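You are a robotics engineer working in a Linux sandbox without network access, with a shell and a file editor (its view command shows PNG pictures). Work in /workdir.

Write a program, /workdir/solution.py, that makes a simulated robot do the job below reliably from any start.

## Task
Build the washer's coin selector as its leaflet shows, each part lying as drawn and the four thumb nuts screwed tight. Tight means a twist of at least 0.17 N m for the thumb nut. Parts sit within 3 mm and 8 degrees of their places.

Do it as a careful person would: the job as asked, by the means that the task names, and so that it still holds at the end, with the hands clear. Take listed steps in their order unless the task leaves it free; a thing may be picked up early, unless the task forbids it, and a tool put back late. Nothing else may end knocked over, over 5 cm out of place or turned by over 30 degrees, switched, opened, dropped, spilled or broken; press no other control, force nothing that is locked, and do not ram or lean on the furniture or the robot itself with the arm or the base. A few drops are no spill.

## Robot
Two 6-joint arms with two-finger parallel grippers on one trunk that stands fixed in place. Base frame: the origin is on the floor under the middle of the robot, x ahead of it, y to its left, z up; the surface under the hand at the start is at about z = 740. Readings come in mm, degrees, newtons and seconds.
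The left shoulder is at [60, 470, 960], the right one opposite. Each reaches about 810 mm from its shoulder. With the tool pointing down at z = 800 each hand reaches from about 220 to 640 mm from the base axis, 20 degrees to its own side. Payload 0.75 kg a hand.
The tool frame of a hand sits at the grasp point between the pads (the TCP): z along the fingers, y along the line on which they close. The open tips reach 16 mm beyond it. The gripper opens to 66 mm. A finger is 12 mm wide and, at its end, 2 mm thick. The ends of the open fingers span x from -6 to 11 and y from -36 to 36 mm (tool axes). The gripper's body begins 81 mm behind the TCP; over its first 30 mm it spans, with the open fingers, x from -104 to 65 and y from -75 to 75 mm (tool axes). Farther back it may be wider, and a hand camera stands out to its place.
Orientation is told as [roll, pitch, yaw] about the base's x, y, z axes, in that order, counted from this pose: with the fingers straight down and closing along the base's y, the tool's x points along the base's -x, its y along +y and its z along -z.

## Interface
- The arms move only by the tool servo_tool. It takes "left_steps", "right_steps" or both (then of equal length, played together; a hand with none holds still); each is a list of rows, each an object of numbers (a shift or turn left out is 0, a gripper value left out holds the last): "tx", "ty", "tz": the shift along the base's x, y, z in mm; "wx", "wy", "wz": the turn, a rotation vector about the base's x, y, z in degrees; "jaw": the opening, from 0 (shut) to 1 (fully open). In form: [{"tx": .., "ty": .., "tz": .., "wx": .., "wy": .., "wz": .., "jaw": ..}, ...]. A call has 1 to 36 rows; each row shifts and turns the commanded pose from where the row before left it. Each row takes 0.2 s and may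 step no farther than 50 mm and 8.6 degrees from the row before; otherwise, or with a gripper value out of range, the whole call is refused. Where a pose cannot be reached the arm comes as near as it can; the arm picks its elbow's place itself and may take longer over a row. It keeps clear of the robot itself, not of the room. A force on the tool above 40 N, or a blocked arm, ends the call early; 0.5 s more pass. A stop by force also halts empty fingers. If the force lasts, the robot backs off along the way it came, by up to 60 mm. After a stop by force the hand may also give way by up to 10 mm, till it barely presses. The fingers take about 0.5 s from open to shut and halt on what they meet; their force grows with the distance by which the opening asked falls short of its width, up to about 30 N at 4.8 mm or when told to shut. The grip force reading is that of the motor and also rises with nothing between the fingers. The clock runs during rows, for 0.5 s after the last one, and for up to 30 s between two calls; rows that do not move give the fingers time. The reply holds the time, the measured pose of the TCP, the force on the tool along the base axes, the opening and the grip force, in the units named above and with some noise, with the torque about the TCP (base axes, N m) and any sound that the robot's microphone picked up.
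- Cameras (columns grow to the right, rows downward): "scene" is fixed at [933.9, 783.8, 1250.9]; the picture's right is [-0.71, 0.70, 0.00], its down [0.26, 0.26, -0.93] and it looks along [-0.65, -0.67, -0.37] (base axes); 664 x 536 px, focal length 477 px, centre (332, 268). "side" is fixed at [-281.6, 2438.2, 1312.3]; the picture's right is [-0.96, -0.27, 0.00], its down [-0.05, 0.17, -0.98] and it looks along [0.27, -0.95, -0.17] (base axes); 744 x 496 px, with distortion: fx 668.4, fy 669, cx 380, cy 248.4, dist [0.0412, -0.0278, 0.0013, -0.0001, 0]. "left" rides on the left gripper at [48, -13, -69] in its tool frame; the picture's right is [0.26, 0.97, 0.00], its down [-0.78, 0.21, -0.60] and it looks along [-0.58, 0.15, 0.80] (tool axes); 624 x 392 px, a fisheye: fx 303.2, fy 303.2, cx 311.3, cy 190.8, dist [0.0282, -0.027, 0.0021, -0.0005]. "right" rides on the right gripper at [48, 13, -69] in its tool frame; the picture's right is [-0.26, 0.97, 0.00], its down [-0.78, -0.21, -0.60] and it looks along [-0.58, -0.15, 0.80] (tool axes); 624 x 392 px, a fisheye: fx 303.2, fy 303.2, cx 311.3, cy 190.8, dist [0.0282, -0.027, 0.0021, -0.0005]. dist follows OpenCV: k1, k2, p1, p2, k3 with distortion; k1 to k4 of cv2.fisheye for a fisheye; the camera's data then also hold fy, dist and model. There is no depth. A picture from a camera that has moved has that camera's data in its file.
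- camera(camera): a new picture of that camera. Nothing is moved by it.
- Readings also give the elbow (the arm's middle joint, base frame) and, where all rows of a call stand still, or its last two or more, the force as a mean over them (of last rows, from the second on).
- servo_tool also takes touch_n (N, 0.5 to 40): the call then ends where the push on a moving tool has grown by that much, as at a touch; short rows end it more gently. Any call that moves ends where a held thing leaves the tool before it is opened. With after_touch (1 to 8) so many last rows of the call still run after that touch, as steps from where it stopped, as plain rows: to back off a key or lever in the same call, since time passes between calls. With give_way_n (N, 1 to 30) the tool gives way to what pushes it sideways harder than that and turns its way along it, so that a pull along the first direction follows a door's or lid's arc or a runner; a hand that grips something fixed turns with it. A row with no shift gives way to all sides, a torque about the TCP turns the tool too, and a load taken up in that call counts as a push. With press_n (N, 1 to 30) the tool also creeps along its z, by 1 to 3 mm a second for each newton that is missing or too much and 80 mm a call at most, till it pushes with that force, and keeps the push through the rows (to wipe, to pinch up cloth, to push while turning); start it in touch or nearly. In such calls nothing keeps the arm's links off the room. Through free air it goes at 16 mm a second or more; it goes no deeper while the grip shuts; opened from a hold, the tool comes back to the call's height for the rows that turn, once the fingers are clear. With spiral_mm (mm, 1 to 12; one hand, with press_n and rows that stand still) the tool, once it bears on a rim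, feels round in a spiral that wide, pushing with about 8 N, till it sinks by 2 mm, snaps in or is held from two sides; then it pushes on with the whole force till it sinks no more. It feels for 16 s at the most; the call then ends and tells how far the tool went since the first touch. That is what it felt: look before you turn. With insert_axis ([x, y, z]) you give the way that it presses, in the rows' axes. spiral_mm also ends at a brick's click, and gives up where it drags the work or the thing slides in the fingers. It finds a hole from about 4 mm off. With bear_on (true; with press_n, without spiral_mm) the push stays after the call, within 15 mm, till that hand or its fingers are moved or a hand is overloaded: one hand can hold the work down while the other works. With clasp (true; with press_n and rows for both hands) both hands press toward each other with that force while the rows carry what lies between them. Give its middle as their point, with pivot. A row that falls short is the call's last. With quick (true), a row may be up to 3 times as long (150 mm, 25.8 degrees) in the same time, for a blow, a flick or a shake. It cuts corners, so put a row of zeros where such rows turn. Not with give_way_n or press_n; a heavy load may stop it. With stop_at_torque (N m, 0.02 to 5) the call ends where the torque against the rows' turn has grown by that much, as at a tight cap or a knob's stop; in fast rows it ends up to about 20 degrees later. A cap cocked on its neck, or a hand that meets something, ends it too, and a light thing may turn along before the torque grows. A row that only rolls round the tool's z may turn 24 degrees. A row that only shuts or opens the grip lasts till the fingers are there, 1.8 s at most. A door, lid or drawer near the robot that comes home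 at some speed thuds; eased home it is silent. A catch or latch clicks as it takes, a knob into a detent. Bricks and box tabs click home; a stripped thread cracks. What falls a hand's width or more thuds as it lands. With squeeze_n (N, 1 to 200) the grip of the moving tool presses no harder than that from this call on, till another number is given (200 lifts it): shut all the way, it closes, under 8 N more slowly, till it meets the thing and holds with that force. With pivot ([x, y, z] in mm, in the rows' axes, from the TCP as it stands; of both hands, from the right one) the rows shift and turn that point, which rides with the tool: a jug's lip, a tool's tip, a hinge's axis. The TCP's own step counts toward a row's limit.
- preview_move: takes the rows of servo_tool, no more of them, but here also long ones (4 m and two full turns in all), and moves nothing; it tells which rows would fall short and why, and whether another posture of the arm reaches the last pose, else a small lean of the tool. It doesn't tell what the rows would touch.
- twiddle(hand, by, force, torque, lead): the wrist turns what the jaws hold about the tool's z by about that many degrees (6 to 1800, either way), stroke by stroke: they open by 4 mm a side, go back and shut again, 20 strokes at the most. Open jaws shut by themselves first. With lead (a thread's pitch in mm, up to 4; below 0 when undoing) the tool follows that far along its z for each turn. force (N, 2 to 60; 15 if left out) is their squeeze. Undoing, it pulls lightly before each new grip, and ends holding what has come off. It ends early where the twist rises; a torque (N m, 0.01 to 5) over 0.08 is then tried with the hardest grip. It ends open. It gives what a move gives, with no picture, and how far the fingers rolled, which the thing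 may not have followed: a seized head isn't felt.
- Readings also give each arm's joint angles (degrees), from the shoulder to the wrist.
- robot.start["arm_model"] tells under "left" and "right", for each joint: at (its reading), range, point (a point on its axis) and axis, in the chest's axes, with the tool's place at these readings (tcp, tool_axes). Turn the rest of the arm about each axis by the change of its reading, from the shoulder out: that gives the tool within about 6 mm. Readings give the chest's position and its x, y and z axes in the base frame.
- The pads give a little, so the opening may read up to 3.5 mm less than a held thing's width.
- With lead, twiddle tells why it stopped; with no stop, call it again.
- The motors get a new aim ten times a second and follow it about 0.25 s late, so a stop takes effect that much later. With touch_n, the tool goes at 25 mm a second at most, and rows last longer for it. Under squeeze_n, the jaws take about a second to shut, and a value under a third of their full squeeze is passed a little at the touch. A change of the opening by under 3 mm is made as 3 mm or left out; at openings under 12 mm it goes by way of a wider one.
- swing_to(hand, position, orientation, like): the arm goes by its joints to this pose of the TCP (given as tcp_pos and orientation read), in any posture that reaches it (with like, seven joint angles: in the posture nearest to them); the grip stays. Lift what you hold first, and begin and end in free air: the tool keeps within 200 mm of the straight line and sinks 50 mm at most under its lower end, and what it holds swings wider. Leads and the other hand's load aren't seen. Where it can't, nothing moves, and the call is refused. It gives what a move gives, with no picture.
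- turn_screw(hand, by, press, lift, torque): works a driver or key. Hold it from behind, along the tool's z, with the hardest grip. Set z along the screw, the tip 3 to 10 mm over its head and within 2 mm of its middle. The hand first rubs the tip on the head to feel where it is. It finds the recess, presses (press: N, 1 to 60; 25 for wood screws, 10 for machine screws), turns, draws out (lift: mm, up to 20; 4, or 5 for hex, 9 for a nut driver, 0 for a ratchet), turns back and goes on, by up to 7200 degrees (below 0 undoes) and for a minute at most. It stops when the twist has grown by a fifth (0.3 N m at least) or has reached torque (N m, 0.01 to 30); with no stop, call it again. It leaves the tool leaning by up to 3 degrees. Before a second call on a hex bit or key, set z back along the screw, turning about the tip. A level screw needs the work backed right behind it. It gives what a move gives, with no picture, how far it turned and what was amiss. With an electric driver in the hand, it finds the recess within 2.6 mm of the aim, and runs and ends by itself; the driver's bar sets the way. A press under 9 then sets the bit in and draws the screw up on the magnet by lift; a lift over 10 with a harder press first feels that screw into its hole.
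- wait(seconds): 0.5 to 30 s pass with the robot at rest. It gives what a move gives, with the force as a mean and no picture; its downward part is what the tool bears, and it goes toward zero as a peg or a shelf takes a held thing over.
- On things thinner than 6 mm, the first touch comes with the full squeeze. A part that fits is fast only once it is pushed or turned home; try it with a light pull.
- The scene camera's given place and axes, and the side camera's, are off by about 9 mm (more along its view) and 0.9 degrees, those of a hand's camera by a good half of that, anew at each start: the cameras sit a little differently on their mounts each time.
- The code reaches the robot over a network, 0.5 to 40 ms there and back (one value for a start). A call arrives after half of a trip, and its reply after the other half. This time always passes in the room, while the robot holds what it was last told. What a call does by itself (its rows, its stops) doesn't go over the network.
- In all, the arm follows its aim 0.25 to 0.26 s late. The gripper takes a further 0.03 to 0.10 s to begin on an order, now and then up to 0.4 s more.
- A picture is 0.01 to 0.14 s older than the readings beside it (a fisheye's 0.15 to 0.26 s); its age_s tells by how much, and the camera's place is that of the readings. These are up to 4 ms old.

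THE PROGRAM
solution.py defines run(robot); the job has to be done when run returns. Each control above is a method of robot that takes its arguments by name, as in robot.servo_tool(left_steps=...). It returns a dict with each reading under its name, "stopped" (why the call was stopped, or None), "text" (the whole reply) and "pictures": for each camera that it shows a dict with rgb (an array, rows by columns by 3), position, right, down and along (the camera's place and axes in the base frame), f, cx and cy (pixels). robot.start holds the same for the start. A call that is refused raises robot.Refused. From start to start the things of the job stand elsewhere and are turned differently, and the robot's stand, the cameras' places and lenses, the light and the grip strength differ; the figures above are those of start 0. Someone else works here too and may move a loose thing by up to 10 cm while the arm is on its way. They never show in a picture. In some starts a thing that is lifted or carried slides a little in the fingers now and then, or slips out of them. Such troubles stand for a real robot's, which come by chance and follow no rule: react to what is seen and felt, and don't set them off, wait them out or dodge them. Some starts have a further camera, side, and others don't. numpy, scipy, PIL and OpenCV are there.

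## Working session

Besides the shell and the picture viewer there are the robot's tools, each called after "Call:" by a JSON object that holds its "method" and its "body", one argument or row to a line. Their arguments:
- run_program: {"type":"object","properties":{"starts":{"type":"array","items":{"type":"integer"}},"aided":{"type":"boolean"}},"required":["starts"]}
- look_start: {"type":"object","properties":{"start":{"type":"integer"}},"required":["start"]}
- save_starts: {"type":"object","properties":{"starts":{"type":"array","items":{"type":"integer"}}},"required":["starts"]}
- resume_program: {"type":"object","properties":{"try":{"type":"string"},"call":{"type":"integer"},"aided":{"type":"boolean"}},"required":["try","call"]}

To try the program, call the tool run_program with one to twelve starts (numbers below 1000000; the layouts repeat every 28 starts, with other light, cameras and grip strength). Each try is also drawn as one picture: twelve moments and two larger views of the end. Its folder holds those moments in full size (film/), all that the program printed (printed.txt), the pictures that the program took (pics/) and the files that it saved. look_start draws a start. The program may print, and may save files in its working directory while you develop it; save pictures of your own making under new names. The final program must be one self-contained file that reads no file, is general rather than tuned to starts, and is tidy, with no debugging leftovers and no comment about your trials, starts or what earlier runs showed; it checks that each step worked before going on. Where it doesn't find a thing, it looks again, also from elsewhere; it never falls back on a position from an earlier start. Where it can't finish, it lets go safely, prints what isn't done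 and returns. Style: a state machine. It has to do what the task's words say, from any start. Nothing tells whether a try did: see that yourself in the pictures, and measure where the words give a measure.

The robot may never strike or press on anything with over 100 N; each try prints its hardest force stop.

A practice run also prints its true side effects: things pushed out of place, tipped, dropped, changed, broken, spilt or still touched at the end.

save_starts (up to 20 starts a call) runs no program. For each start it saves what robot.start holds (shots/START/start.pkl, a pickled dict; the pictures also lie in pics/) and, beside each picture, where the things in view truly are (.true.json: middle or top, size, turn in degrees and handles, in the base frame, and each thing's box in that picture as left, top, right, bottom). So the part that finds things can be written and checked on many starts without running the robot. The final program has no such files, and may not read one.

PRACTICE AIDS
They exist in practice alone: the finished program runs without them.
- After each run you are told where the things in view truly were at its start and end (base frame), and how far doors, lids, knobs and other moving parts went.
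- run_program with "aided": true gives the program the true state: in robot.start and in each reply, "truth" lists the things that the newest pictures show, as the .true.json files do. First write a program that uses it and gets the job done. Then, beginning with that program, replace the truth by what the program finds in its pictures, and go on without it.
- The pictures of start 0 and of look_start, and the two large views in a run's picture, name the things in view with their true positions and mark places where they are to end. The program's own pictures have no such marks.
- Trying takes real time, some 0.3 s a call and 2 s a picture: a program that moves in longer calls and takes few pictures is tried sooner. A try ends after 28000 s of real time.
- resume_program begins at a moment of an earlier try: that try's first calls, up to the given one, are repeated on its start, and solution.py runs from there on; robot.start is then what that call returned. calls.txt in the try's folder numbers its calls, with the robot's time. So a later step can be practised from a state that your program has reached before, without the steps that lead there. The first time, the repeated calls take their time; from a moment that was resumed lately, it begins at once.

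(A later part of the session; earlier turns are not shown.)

```bash
cd /workdir && ls && wc -l src/*.py && cat x.py && cat harness.py
```

```text
Vs.pkl
Vs2.pkl
Vs3.pkl
an1.py
an2.py
an3.py
an4.py
an5.py
an6.py
an7.py
an8.py
an9.py
ba2.py
ba_finger.py
ba_parts.py
ba_plate.py
ba_plate2.py
base_exp.py
build.py
cam.py
dev.py
dg.py
ed.py
exp1.py
exp1a.py
exp2.py
exp3.py
exp4.py
exp5.py
exp6.py
harness.py
kin.py
lib0.py
old_d_arm.py
pics
places.pkl
rec.pkl
runs
shots
show.sh
solution.py
src
start0
sv.py
t1.py
t10.py
t11.py
t12.py
t13.py
t14.py
t15.py
t2.py
t3.py
t4.py
t5.py
t6.py
t7.py
t8.py
t9.py
tr.py
truth_tab.py
vk.py
vw.py
vz.py
x.py
  250 src/a_geometry.py
  172 src/b_models.py
  169 src/c_vision.py
  249 src/d_arm.py
  119 src/e_calibration.py
  173 src/f_world.py
  301 src/g_plans.py
  219 src/h_finding.py
  371 src/i_job.py
 2023 total
LIMIT=720


# ================================================================ development harness
import pickle, time, traceback
np.set_printoptions(precision=2, suppress=True, linewidth=220)
_log = []; _notes = []; _t0 = time.time(); _calls = [0]
def note(*a):
    line = f"[{_calls[0]}] " + " ".join(f"{x:.2f}" if isinstance(x, (float, np.floating)) else str(x) for x in a)
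    if not _notes: _notes.append(open("notes.txt", "w"))
    _notes[0].write(line + "\n"); _notes[0].flush()
def keep(tag, picture, items=()):
    _log.append(("keep", tag, _calls[0], picture.data.get("call"), picture.camera, picture.tool, picture.opening, [(getattr(k, "name", k), T) for k, T in items]))
class Spy:
    def __init__(self, robot): self._r = robot; self.start = robot.start; self.Refused = robot.Refused; self.truth = {}
    def __getattr__(self, name):
        f = getattr(self._r, name)
        def call(**k):
            if _calls[0] >= globals().get("LIMIT", 1500): raise SystemExit("call limit")
            r = f(**k); _calls[0] += 1
            q = {a: b for a, b in r.items() if a != "pictures"}
            for cam, p in (r.get("pictures") or {}).items():
                p["call"] = _calls[0]
                q["pic"] = {**p, "rgb": cv2.imencode(".jpg", p["rgb"], [cv2.IMWRITE_JPEG_QUALITY, 97, cv2.IMWRITE_JPEG_SAMPLING_FACTOR, cv2.IMWRITE_JPEG_SAMPLING_FACTOR_444])[1]}
            _log.append((name, _calls[0], k, q))
            extra = [l for l in r["text"].split("\n") if not l.startswith(("left_", "right_", "time_s", "chest", "head pan")) and "joints allow" not in l and "stops so far" not in l]
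            if name != "camera" and (extra or r["stopped"]): note("   >>", name, " | ".join(extra)[:400])
            return r
        return call
_states = {}
_shared = {id(o): n for n, o in [((k.name, "kind"), k) for k in KINDS] + [((k.name, "seat", i), T) for k in KINDS for i, T in enumerate(k.seats)]}
_shared_back = dict([((k.name, "kind"), k) for k in KINDS] + [((k.name, "seat", i), T) for k in KINDS for i, T in enumerate(k.seats)])
_CL = ("Job", "Arm", "World", "Calibration", "Thing", "Load", "Move", "Hold", "Stance", "Grip")
import io
class _P(pickle.Pickler):
    def persistent_id(self, o):
        if isinstance(o, Spy): return ("robot",)
        if isinstance(o, type) and o.__name__ in _CL: return ("class", o.__name__)
        if isinstance(o, dict) and "pictures" in o: return ("reply", {a: b for a, b in o.items() if a != "pictures"})
        return _shared.get(id(o))
def checkpoint(job, state):
    f = io.BytesIO(); _P(f).dump((job, state.__name__)); _states[_calls[0]] = f.getvalue()
def restore(blob, robot):
    class U(pickle.Unpickler):
        def persistent_load(self, p): return robot if p[0] == "robot" else globals()[p[1]] if p[0] == "class" else p[1] if p[0] == "reply" else _shared_back[p]
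    return U(io.BytesIO(blob)).load()
_run = run
if "RESUME" in globals():
    def _run(robot):
        job, name = restore(pickle.load(open(f"/workdir/runs/{RESUME[0]}/states.pkl", "rb"))[RESUME[1]], robot); _calls[0] = RESUME[1]
        resumed(job, robot) if "resumed" in globals() else job.run(getattr(job, name))
def run(robot):
    try: _run(Spy(robot))
    except SystemExit as e: note("stop", e)
    except BaseException:
        note(traceback.format_exc()); print(traceback.format_exc()[-700:])
    finally:
        pickle.dump(_log, open("log.pkl", "wb")); pickle.dump(_states, open("states.pkl", "wb")); import resource; print("MB", resource.getrusage(0).ru_maxrss // 1024, end=" "); print(f"calls {_calls[0]} real {time.time() - _t0:.0f} cpu {time.process_time():.0f}")
```

```bash
cd /workdir && cat src/a_geometry.py src/b_models.py
```

```text
"""Builds the washer's coin selector as its leaflet shows.

Lengths are in mm and angles in degrees. A pose is a 4 x 4 matrix.
"""
import os
import time
from collections import Counter
from functools import lru_cache

os.environ.setdefault("OPENBLAS_NUM_THREADS", "1")

import cv2
import numpy as np
from scipy.optimize import linear_sum_assignment
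from scipy.spatial import ConvexHull, cKDTree
from scipy.spatial.transform import Rotation

# ------------------------------------------------------------------------------------------------ poses

EX, EY, EZ = np.eye(3)
TOOL_DOWN = np.diag([-1.0, 1.0, -1.0])


def unit(v):
    v = np.asarray(v, float)
    return v / np.maximum(np.linalg.norm(v, axis=-1, keepdims=True), 1e-9)


def spin(vector):
    """Rotation matrix of a rotation vector in degrees."""
    return cv2.Rodrigues(np.radians(np.asarray(vector, float)))[0]


def spin_vector(R):
    return Rotation.from_matrix(R).as_rotvec(degrees=True)


def angle(a, b):
    return float(np.degrees(np.arccos(np.clip(unit(a) @ unit(b), -1, 1))))


def heading(v):
    return float(np.degrees(np.arctan2(v[1], v[0])))


def wrap(degrees):
    return (degrees + 180) % 360 - 180


def pose(R=np.eye(3), t=(0, 0, 0)):
    T = np.eye(4)
    T[:3, :3], T[:3, 3] = R, t
    return T


def inverse(T):
    return pose(T[:3, :3].T, -T[:3, :3].T @ T[:3, 3])


def carry(T, points):
    return np.asarray(points, float) @ T[:3, :3].T + T[:3, 3]


def shifted(T, offset):
    return pose(T[:3, :3], T[:3, 3] + offset)


def turned(T, vector, about):
    R = spin(vector)
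    return pose(R @ T[:3, :3], R @ (T[:3, 3] - about) + about)


def nudged(T, step):
    """T after a step of three turns about its own origin and three shifts."""
    return pose(spin(step[:3]) @ T[:3, :3], T[:3, 3] + step[3:])


def step_between(A, B):
    """The step with which nudged() takes A to B."""
    return np.r_[spin_vector(B[:3, :3] @ A[:3, :3].T), B[:3, 3] - A[:3, 3]]


def lever(offset):
    """The matrix that turns a step of a body about one point into the same step about the point `offset` away."""
    A = np.eye(6)
    A[3:, :3] = np.radians(np.cross(np.eye(3), offset)).T
    return A


def aligning(a, b):
    """The smallest rotation that takes direction a to direction b."""
    axis = np.cross(a, b)
    if np.linalg.norm(axis) < 1e-6:
        axis = np.cross(a, EY if abs(a[1]) < 0.9 else EX)
    return spin(unit(axis) * angle(a, b))


def stiffness(turn_sd, shift_sd, axes=np.eye(3)):
    """Weights of a pose prior whose standard deviations are given along the columns of axes."""
    W = np.zeros((6, 6))
    W[:3, :3] = axes.T / np.broadcast_to(turn_sd, 3)[:, None]
    W[3:, 3:] = axes.T / np.broadcast_to(shift_sd, 3)[:, None]
    return W


# ------------------------------------------------------------------------------------------------ shapes

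class Solid:
    """A convex body, kept as its corners and its bounding planes."""

    def __init__(self, corners):
        self.corners = np.asarray(corners, float)
        self.planes = np.unique(ConvexHull(self.corners).equations.round(4), axis=0)
        self.middle = (self.corners.min(0) + self.corners.max(0)) / 2
        self.reach = np.linalg.norm(self.corners - self.middle, axis=1).max()

    def distance(self, points):
        """Distance from the surface, negative inside; too small beside corners."""
        return (points @ self.planes[:, :3].T + self.planes[:, 3]).max(-1)

    def hides(self, eye, points, margin):
        start = self.planes[:, :3] @ eye + self.planes[:, 3] - margin
        slope = (points - eye) @ self.planes[:, :3].T
        cut = -start / np.where(np.abs(slope) < 1e-9, 1e-9, slope)
        enter = np.where(slope < 0, cut, 0).max(1)
        leave = np.where(slope >= 0, cut, 1).min(1)
        return np.maximum(enter, 0) < np.minimum(leave, 1)


def edge_samples(a, b, n1, n2, radius, spacing):
    """Rows of (corner point, tangent, the two faces' normals, rounding radius, side) along a straight edge."""
    a, b = np.asarray(a, float), np.asarray(b, float)
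    count = max(1, int(np.linalg.norm(b - a) / spacing))
    share = (np.arange(count) + 0.75) / (count + 0.5)
    rest = np.r_[unit(b - a), n1, n2, radius, 0]
    return np.c_[a + share[:, None] * (b - a), np.tile(rest, (count, 1))]


def ring_samples(u, v, r, z, up, outward, radius, spacing):
    count = max(12, int(2 * np.pi * r / spacing))
    a = np.arange(count) * 2 * np.pi / count
    out = np.c_[np.cos(a), np.sin(a), 0 * a]
    return np.c_[out * r + [u, v, z], np.cross(EZ, out), np.tile(EZ * up, (count, 1)), out * outward,
                 np.full(count, radius), np.zeros(count)]


class Prism(Solid):
    """An upright prism over a convex outline that runs anticlockwise. A bevel makes its top face smaller."""

    def __init__(self, outline, z0, z1, radius=0.3, spacing=2.0, bevel=0.0):
        outline = np.asarray(outline, float)
        foot, top = (np.c_[ring, np.full(len(ring), z)] for ring, z in ((outline, z0), (widened(outline, -bevel), z1)))
        super().__init__(np.r_[foot, top])
        out = unit(np.cross(np.roll(foot, -1, 0) - foot, EZ))
        rows = []
        for i in range(len(outline)):
            rows += [edge_samples(top[i - 1], top[i], EZ, out[i - 1], radius, spacing),
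                     edge_samples(foot[i - 1], foot[i], -EZ, out[i - 1], radius, spacing),
                     edge_samples(foot[i], top[i], out[i - 1], out[i], radius, spacing)]
        self.edges = np.vstack(rows)


class Cylinder(Solid):
    def __init__(self, u, v, r, z0, z1, radius=0.3, spacing=2.0):
        a = np.arange(16) * np.pi / 8
        ring = np.c_[u + r * np.cos(a), v + r * np.sin(a), 0 * a]
        super().__init__(np.r_[ring + z0 * EZ, ring + z1 * EZ])
        flank = edge_samples([u, v, z0], [u, v, z1], 0 * EZ, 0 * EZ, r, spacing)
        side = np.eye(14)[13]
        self.edges = np.vstack([ring_samples(u, v, r, z1, 1, 1, radius, spacing),
                                ring_samples(u, v, r, z0, -1, 1, radius, spacing), flank + side, flank - side])


def rectangle(u, v, width, depth):
    return np.array([[-1, -1], [1, -1], [1, 1], [-1, 1]]) * [width / 2, depth / 2] + [u, v]


def widened(outline, by):
    along = unit(np.roll(outline, -1, 0) - outline)
    out = along[:, ::-1] * [1, -1]
    before = np.roll(out, 1, 0)
    return outline + by * (out + before) / (1 + (out * before).sum(1, keepdims=True))


def block(u, v, width, depth, z0, z1, **style):
    return Prism(rectangle(u, v, width, depth), z0, z1, **style)


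def bore(u, v, diameter, z0, z1):
    """The two rims of a through hole."""
    return np.r_[ring_samples(u, v, diameter / 2, z1, 1, -1, 0.2, 1.3),
                 ring_samples(u, v, diameter / 2, z0, -1, -1, 0.2, 1.3)]


def painted(outline, z, spacing=2.5):
    """The border of a flat mark on a top face."""
    ring = np.c_[outline, np.full(len(outline), z)]
    return np.vstack([edge_samples(a, b, EZ, EZ, 0, spacing) for a, b in zip(ring, np.roll(ring, -1, 0))])


class Shape:
    """A rigid thing made of convex solids, with the edges by which it is found in pictures."""

    def __init__(self, solids, marks=(), plain=()):
        self.solids = list(solids) + list(plain)
        rows = []
        for solid in solids:
            E = solid.edges
            probes = [E[:, :3] + 0.3 * (E[:, 6:9] - E[:, 9:12]), E[:, :3] + 0.3 * (E[:, 9:12] - E[:, 6:9])]
            buried = np.zeros(len(E), bool)
            for other in self.solids:
                if other is not solid:
                    buried |= (other.distance(probes[1]) < 0) | (other.distance(E[:, :3]) < -0.1)
            rows.append(E[~buried])
        self.edges = np.vstack(rows + list(marks) + [np.zeros((0, 14))])
        self.corners = np.vstack([solid.corners for solid in self.solids] or [self.edges[:, :3]])
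        self.reach = np.linalg.norm(self.corners, axis=1).max()

    def distance(self, points):
        return np.min([solid.distance(points) for solid in self.solids], axis=0)

    def hides(self, eye, points, margin=0.0):
        hidden = np.zeros(len(points), bool)
        way = unit(points - eye)
        for solid in self.solids:
            offset = solid.middle - eye
            near = offset @ offset - (way @ offset) ** 2 < (solid.reach + margin + 0.1) ** 2
            near &= ~hidden
            if near.any():
                hidden[near] = solid.hides(eye, points[near], margin)
        return hidden

    def outline(self, eye):
        """For an eye in the shape's frame: each edge sample's seen point, its outward direction where it is a
        silhouette (else zero), and whether the shape itself leaves it visible."""
        E = self.edges
        corner, tangent, n1, n2, radius, side = E[:, :3], E[:, 3:6], E[:, 6:9], E[:, 9:12], E[:, 12:13], E[:, 13]
        to_eye = unit(eye - corner)
        sees1, sees2 = (n1 * to_eye).sum(1) > 0, (n2 * to_eye).sum(1) > 0
        across = unit(np.cross(tangent, to_eye))
        across *= np.where(side != 0, side, np.sign((across * (n1 + n2)).sum(1)))[:, None]
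        silhouette = (sees1 != sees2) | (side != 0)
        centre = corner - radius * (n1 + n2) / np.maximum(1 + (n1 * n2).sum(1, keepdims=True), 0.2)
        points = centre + radius * np.where(silhouette[:, None], across, unit(n1 + n2))
        probe = np.where((side != 0)[:, None], points + 0.1 * across, corner + 0.1 * (n1 + n2))
        visible = sees1 | sees2 | (side != 0)
        visible[visible] = ~self.hides(eye, probe[visible])
        return points, across * silhouette[:, None], visible




# ------------------------------------------------------------------------------------------------ the kit

TABLE, MAT, PLATE_TOP = 740.0, 751.0, 761.0
STUDS = [(-83, 53), (83, 53), (-83, -53), (83, -53)]
STUD_TOP, COVER_TOP, PIN_TOP, POCKET_TOP = 35.0, 20.0, 11.0, 4.0
WEDGE = np.array([(-13, -12), (13, -12), (0, 12)], float)


def seat(u, v, w, turn=0.0):
    """A pose on the plate, whose frame has u to the right, v away from the robot and w up from its top face."""
    return pose(spin(turn * EZ), (u, v, w))


class Grip:
    """A way to hold a part: the fingers close along `across` on the point `middle`, `width` apart."""

    def __init__(self, middle, across, width, cost=0.0):
        self.middle, self.across, self.width, self.cost = np.array(middle, float), unit(across), width, cost


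class Kind:
    """A sort of part. Its frame lies in the middle of its box, with z up as it sits in the selector.

    `twins` are the turns that leave it looking the same; a round part may also be turned freely about z.
    `catch` is how far over its seat it meets the pins or walls that take it, and it slides down on them until it is
    `short_of_seat` over it."""

    def __init__(self, name, tint, shape, seats, catch, grips, twins=(), is_round=False, holes=(), short_of_seat=0.0):
        self.name, self.tint, self.shape, self.seats, self.catch = name, tint, shape, seats, catch
        self.grips, self.is_round, self.holes, self.short_of_seat = grips, is_round, holes, short_of_seat
        self.twins = [np.eye(4)] + [pose(spin(turn)) for turn in twins]
        self.half_height = -shape.corners[:, 2].min()


def drilled(solids, holes, diameter=5.7, z0=-7.0, z1=7.0):
    return Shape(solids, [bore(u, v, diameter, z0, z1) for u, v in holes])


def round_grips(diameter, length):
    return [Grip((0, 0, 0), EX, diameter), Grip((0, 0, 0), EZ, length, 0.5)]


def bar_grips(across, width, offsets, height=0.0):
    return [Grip((offset, 0, height), across, width, abs(offset) / 12) for offset in offsets]


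# A tint is a range of hue, saturation and value.
RED, ORANGE = [(-15, 16), (0.25, 1), (0.1, 1)], [(12, 46), (0.5, 1), (0.15, 1)]
BRASS, YELLOW = [(22, 68), (0.5, 1), (0.1, 1)], [(40, 70), (0.3, 1), (0.2, 1)]
GREEN, BLUE = [(90, 140), (0.28, 1), (0.08, 1)], [(185, 235), (0.25, 1), (0.1, 1)]
WHITE, STEEL, DARK = [(-90, 270), (0, 0.38), (0.45, 1)], [(-90, 110), (0, 0.62), (0.15, 1)], [(-90, 115), (0, 0.55), (0, 0.6)]
FLIP, HALF_TURNS = [180 * EX], [180 * EZ, 180 * EX, 180 * EY]
ROLLER = Kind("roller", WHITE, drilled([Cylinder(0, 0, 9, -7, 7, 0.6)], [(0, 0)]), [seat(34, 30, 7)], PIN_TOP,
              round_grips(18, 14), FLIP, True, [(0, 0)])
SHORT_RAMP = Kind("short ramp", ORANGE, drilled([block(0, 0, 48, 12, -7, 7, radius=0.4)], [(-15, 0), (15, 0)]),
                  [seat(38, -12, 7, 18)], PIN_TOP,
                  bar_grips(EY, 12, (0, -12, 12)) + bar_grips(EZ, 14, [0]) + [Grip((0, 0, 0), EX, 48, 0.7)], HALF_TURNS,
                  holes=[(-15, 0), (15, 0)])
LONG_RAMP = Kind("long ramp", BRASS, drilled([block(0, 0, 68, 12, -7, 7, radius=0.2)], [(-24, 0), (24, 0)]),
                 [seat(-33, 28, 7, -14)], PIN_TOP, bar_grips(EY, 12, (0, -12, 12, -22, 22)) + bar_grips(EZ, 14, [0]), HALF_TURNS,
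                 holes=[(-24, 0), (24, 0)])
ANVIL = Kind("anvil", STEEL, Shape([block(0, 0, 14, 22, -7, 7, radius=0.1, bevel=0.6)]), [seat(82, 12, 7)],
             POCKET_TOP, [Grip((0, 0, 0), EX, 14), Grip((0, 0, 0), EY, 22, 0.3), Grip((0, 0, 0), EZ, 14)], HALF_TURNS)
MAGNET = Kind("magnet", DARK, Shape([Cylinder(0, 0, 8, -7, 7, 1.0)]), [seat(6, 53, 7)], POCKET_TOP,
              round_grips(16, 14), FLIP, True)
PARTING_WEDGE = Kind("wedge", RED, Shape([Prism(WEDGE, -7, 7, 0.2)]), [seat(0, -47, 7)], POCKET_TOP,
                     [Grip((0, 0, 0), EY, 24), Grip((0, -3, 0), EZ, 14)], [180 * EY])
SWITCH = Kind("switch", DARK, drilled([block(0, -1.5, 30, 16, -7, 7, radius=0.4), block(-8, 8, 6, 3, -3, 3)],
                                        [(-9, -1.5), (9, -1.5)]), [seat(46, -44.5, 7)], PIN_TOP,
              [Grip((0, -1.5, 0), EX, 30), Grip((5, -1.5, 0), EY, 16, 0.3), Grip((0, -1.5, 0), EZ, 14)],
              holes=[(-9, -1.5), (9, -1.5)])
LEVER = Kind("lever", GREEN, drilled([Cylinder(21, 0, 8, -7, 7, 0.4), block(-2, 0, 44, 8, -7, 7, radius=0.4),
                                        block(-26, 0, 6, 20, -7, 7, radius=1.0)], [(21, 0)]),
             [seat(-87, -8, 7)], PIN_TOP,
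             bar_grips(EY, 8, (3, -8)) + [Grip((0, 0, 0), EX, 58, 1.5), Grip((0, 0, 0), EZ, 14)], FLIP, holes=[(21, 0)])
CRADLE = Kind("cradle", BLUE, drilled([Cylinder(-10, -4.5, 8, -7, 7, 0.4), block(4, -4.5, 28, 8, -7, 7, radius=0.4),
                                         block(-10, 4, 8, 17, -7, 7, radius=0.4)], [(-10, -4.5)]),
              [seat(-23, -13.5, 7)], PIN_TOP,
              [Grip((8, -4.5, 0), EY, 8), Grip((0, -4.5, 0), EX, 36, 0.7), Grip((-10, 0, 0), EY, 25, 0.7),
               Grip((-6, -4.5, 0), EZ, 14)], holes=[(-10, -4.5)])
SPACER = Kind("spacer", YELLOW, drilled([Cylinder(0, 0, 7, -8, 8, 0.6)], [(0, 0)], 6.8, -8.0, 8.0),
              [seat(u, v, 8) for u, v in STUDS], STUD_TOP, round_grips(14, 16), FLIP, True, [(0, 0)])
NUT = Kind("nut", BRASS,
           drilled([Cylinder(0, 0, 12.4, -2.4, 6.5, 1.2), Cylinder(0, 0, 6.5, -6.5, -2.4)], [(0, 0)], 5.5, -6.5, 6.5),
           [seat(u, v, COVER_TOP + 6.5) for u, v in STUDS], STUD_TOP - COVER_TOP,
           [Grip((0, 0, 2), EX, 25), Grip((0, 0, 0), EZ, 13, 0.5)], (), True, [(0, 0)], 5.5)
COVER = Kind("cover", DARK,
             Shape([block(0, 0, 50, 12, -7, 11, radius=0.8)],
                   [painted(rectangle(0, 0, 194, 134), -7.2, 7.0)]
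                   + [ring_samples(u, v, 3.75, -7.2, 1, -1, 0, 2.0) for u, v in STUDS]),
             [seat(0, 0, 27)], STUD_TOP - 16, bar_grips(EY, 12, (0, -12, 12), 4) + [Grip((0, 0, 4), EX, 50, 0.3)], [180 * EZ], holes=STUDS)
COVER.half_height = 11.0
LEAFLET_STEPS = [[ROLLER, SHORT_RAMP, LONG_RAMP], [ANVIL, MAGNET, PARTING_WEDGE], [SWITCH, LEVER, CRADLE],
                 [SPACER], [COVER], [NUT]]
KINDS = [kind for step in LEAFLET_STEPS for kind in step]


def pocket(inner, outer):
    """The rims and feet of a pocket's wall."""
    rows = []
    for outline, sign in ((inner, -1), (outer, 1)):
        ring = np.c_[outline, np.zeros(len(outline))]
        for a, b in zip(ring, np.roll(ring, -1, 0)):
            n = sign * unit(np.cross(b - a, EZ))
            rows += [edge_samples(a + POCKET_TOP * EZ, b + POCKET_TOP * EZ, EZ, n, 0, 2.7),
                     edge_samples(a, b, n, n, 0, 2.7)]
    return np.vstack(rows)


def base_plate():
    """The plate's shape, and the solids on it that the fingers have to keep clear of."""
    fine = dict(radius=0.05, spacing=2.3)
    solids = [Cylinder(u, v, 3, 14.8, STUD_TOP, 1.7, 2.7) for u, v in STUDS]
    solids += [Cylinder(u, v, 2.9, 0, 15.8, **fine) for u, v in STUDS]
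    for kind in (ROLLER, SHORT_RAMP, LONG_RAMP, SWITCH, LEVER, CRADLE):
        solids += [Cylinder(*carry(kind.seats[0], [u, v, 0])[:2], 2.5, 0, 9.9, **fine) for u, v in kind.holes]
    solids += [block(u, v + side * 6.3, 5.8, 2.2, 0, 4, **fine) for u, v in ((-11, -18), (-90, -8)) for side in (1, -1)]
    solids += [block(-47.4 + side * 15, 63.4, 3, 6.8, 0, 7.8, **fine) for side in (1, -1)]
    around = np.arange(20) * np.pi / 10
    pockets = [rectangle(82, 12, 14, 22), 8 * np.c_[np.cos(around), np.sin(around)] + (6, 53), WEDGE + (0, -47)]
    marks = [pocket(widened(outline, 0.55), widened(outline, 2.65)) for outline in pockets]
    marks += [painted(rectangle(*label), 0, 2.7) for label in ((-47.4, 62.2, 26.6, 8.3), (-45, -61, 30, 8), (45, -61, 30, 8))]
    slab = block(0, 0, 193.6, 133.9, -10.3, -0.15, radius=3.3, spacing=5.3)
    return Shape(solids + [slab], marks), solids + [slab] + [Prism(widened(p, 2.65), 0, POCKET_TOP) for p in pockets]


PLATE, PLATE_SOLIDS = base_plate()
PLATE_BLOCK = Shape([], plain=[block(0, 0, 194, 134, -10, 2)] + PLATE_SOLIDS[:4])

# The bench is told in the frame of the mat's top face, with u to the right and v away from the robot.
MAT_HALF = np.array([450.0, 170.0])
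MAT_GREEN = Shape([], [painted(rectangle(0, 0, 890, 330), 0, 6.0)])
MAT_SLAB = Shape([], plain=[block(0, 0, 898, 338, -11, -2.5)])
BATTENS = Shape([block(-275, 90 + side * 35, 150, 10, 0, 14) for side in (1, -1)])
BASKET = Shape([block(428, 295, 304, 200, -11, 80, spacing=6.0)], plain=[block(428, 320, 304, 150, -11, 130)])
LEAFLET = Shape([], [painted(rectangle(0, 160, 420, 320), 0, 8.0)], plain=[block(0, 160, 420, 330, -20, -0.5)])
LEAFLET_SLOPE = 60.0

# ------------------------------------------------------------------------------------------------ the gripper

FULL_OPENING = 66.0
CLEAR_HEIGHT = 820.0
GRIPPER_BODY = Solid([(x, y, z) for x in (-104, 65) for y in (-75, 75) for z in (-81, -150)])
CAMERA_BODY = Solid([(x, y, z) for x, z in ((66, -56), (30, -83), (44, -101), (80, -74)) for y in (-38, 38)])
GRIPPER_SKIN = np.array([(x, y, z) for x in np.linspace(-104, 65, 8) for y in np.linspace(-75, 75, 6) for z in (-81, -150)])
GRIPPER_CORNERS = np.r_[GRIPPER_BODY.corners, CAMERA_BODY.corners, [(x, y, 16) for x in (-2, 9) for y in (-35, 35)]]
FINGER_NEAR_EDGE = np.array([(8.41, 1.88, 16), (19.64, 25.79, -40)])
FINGER_FAR_EDGE = np.array([(-1.31, 0.03, 16), (-26.33, 6.79, -55)])
FINGER_TIP_EDGE = np.array([(-1.2, 0.02, 15.65), (8.3, 0.14, 15.92)])


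def on_finger(points, side, opening):
    return (np.array(points, float) + [0, opening / 2, 0]) * [1, side, 1]


@lru_cache(maxsize=None)
def fingers(opening):
    """Both fingers in the tool's frame, each as a blade and the thick root behind it."""
    blade = [*FINGER_NEAR_EDGE, *FINGER_FAR_EDGE, (8.4, 0, 16), (-1.3, 2, 16), (19.6, 5, -40), (-26, 22, -55)]
    root = [(x, y, z) for y in (6, 26) for x, z in ((20, -38), (26, -48), (26, -58), (10, -85), (-38, -85), (-26, -55))]
    return Shape([], plain=[Solid(on_finger(part, side, opening)) for side in (1, -1) for part in (blade, root)])


def finger_edges(opening):
    """The straight edges of the fingers that a hand camera sees against the room."""
    marks = []
    for side in (1, -1):
        for (a, b), spacing in ((FINGER_NEAR_EDGE, 2.4), (FINGER_FAR_EDGE, 2.8), (FINGER_TIP_EDGE, 1.2)):
            marks.append(edge_samples(*on_finger([a + 0.05 * (b - a), a + 0.85 * (b - a)], side, opening), EX, EX, 0, spacing))
    return Shape([], marks)
```

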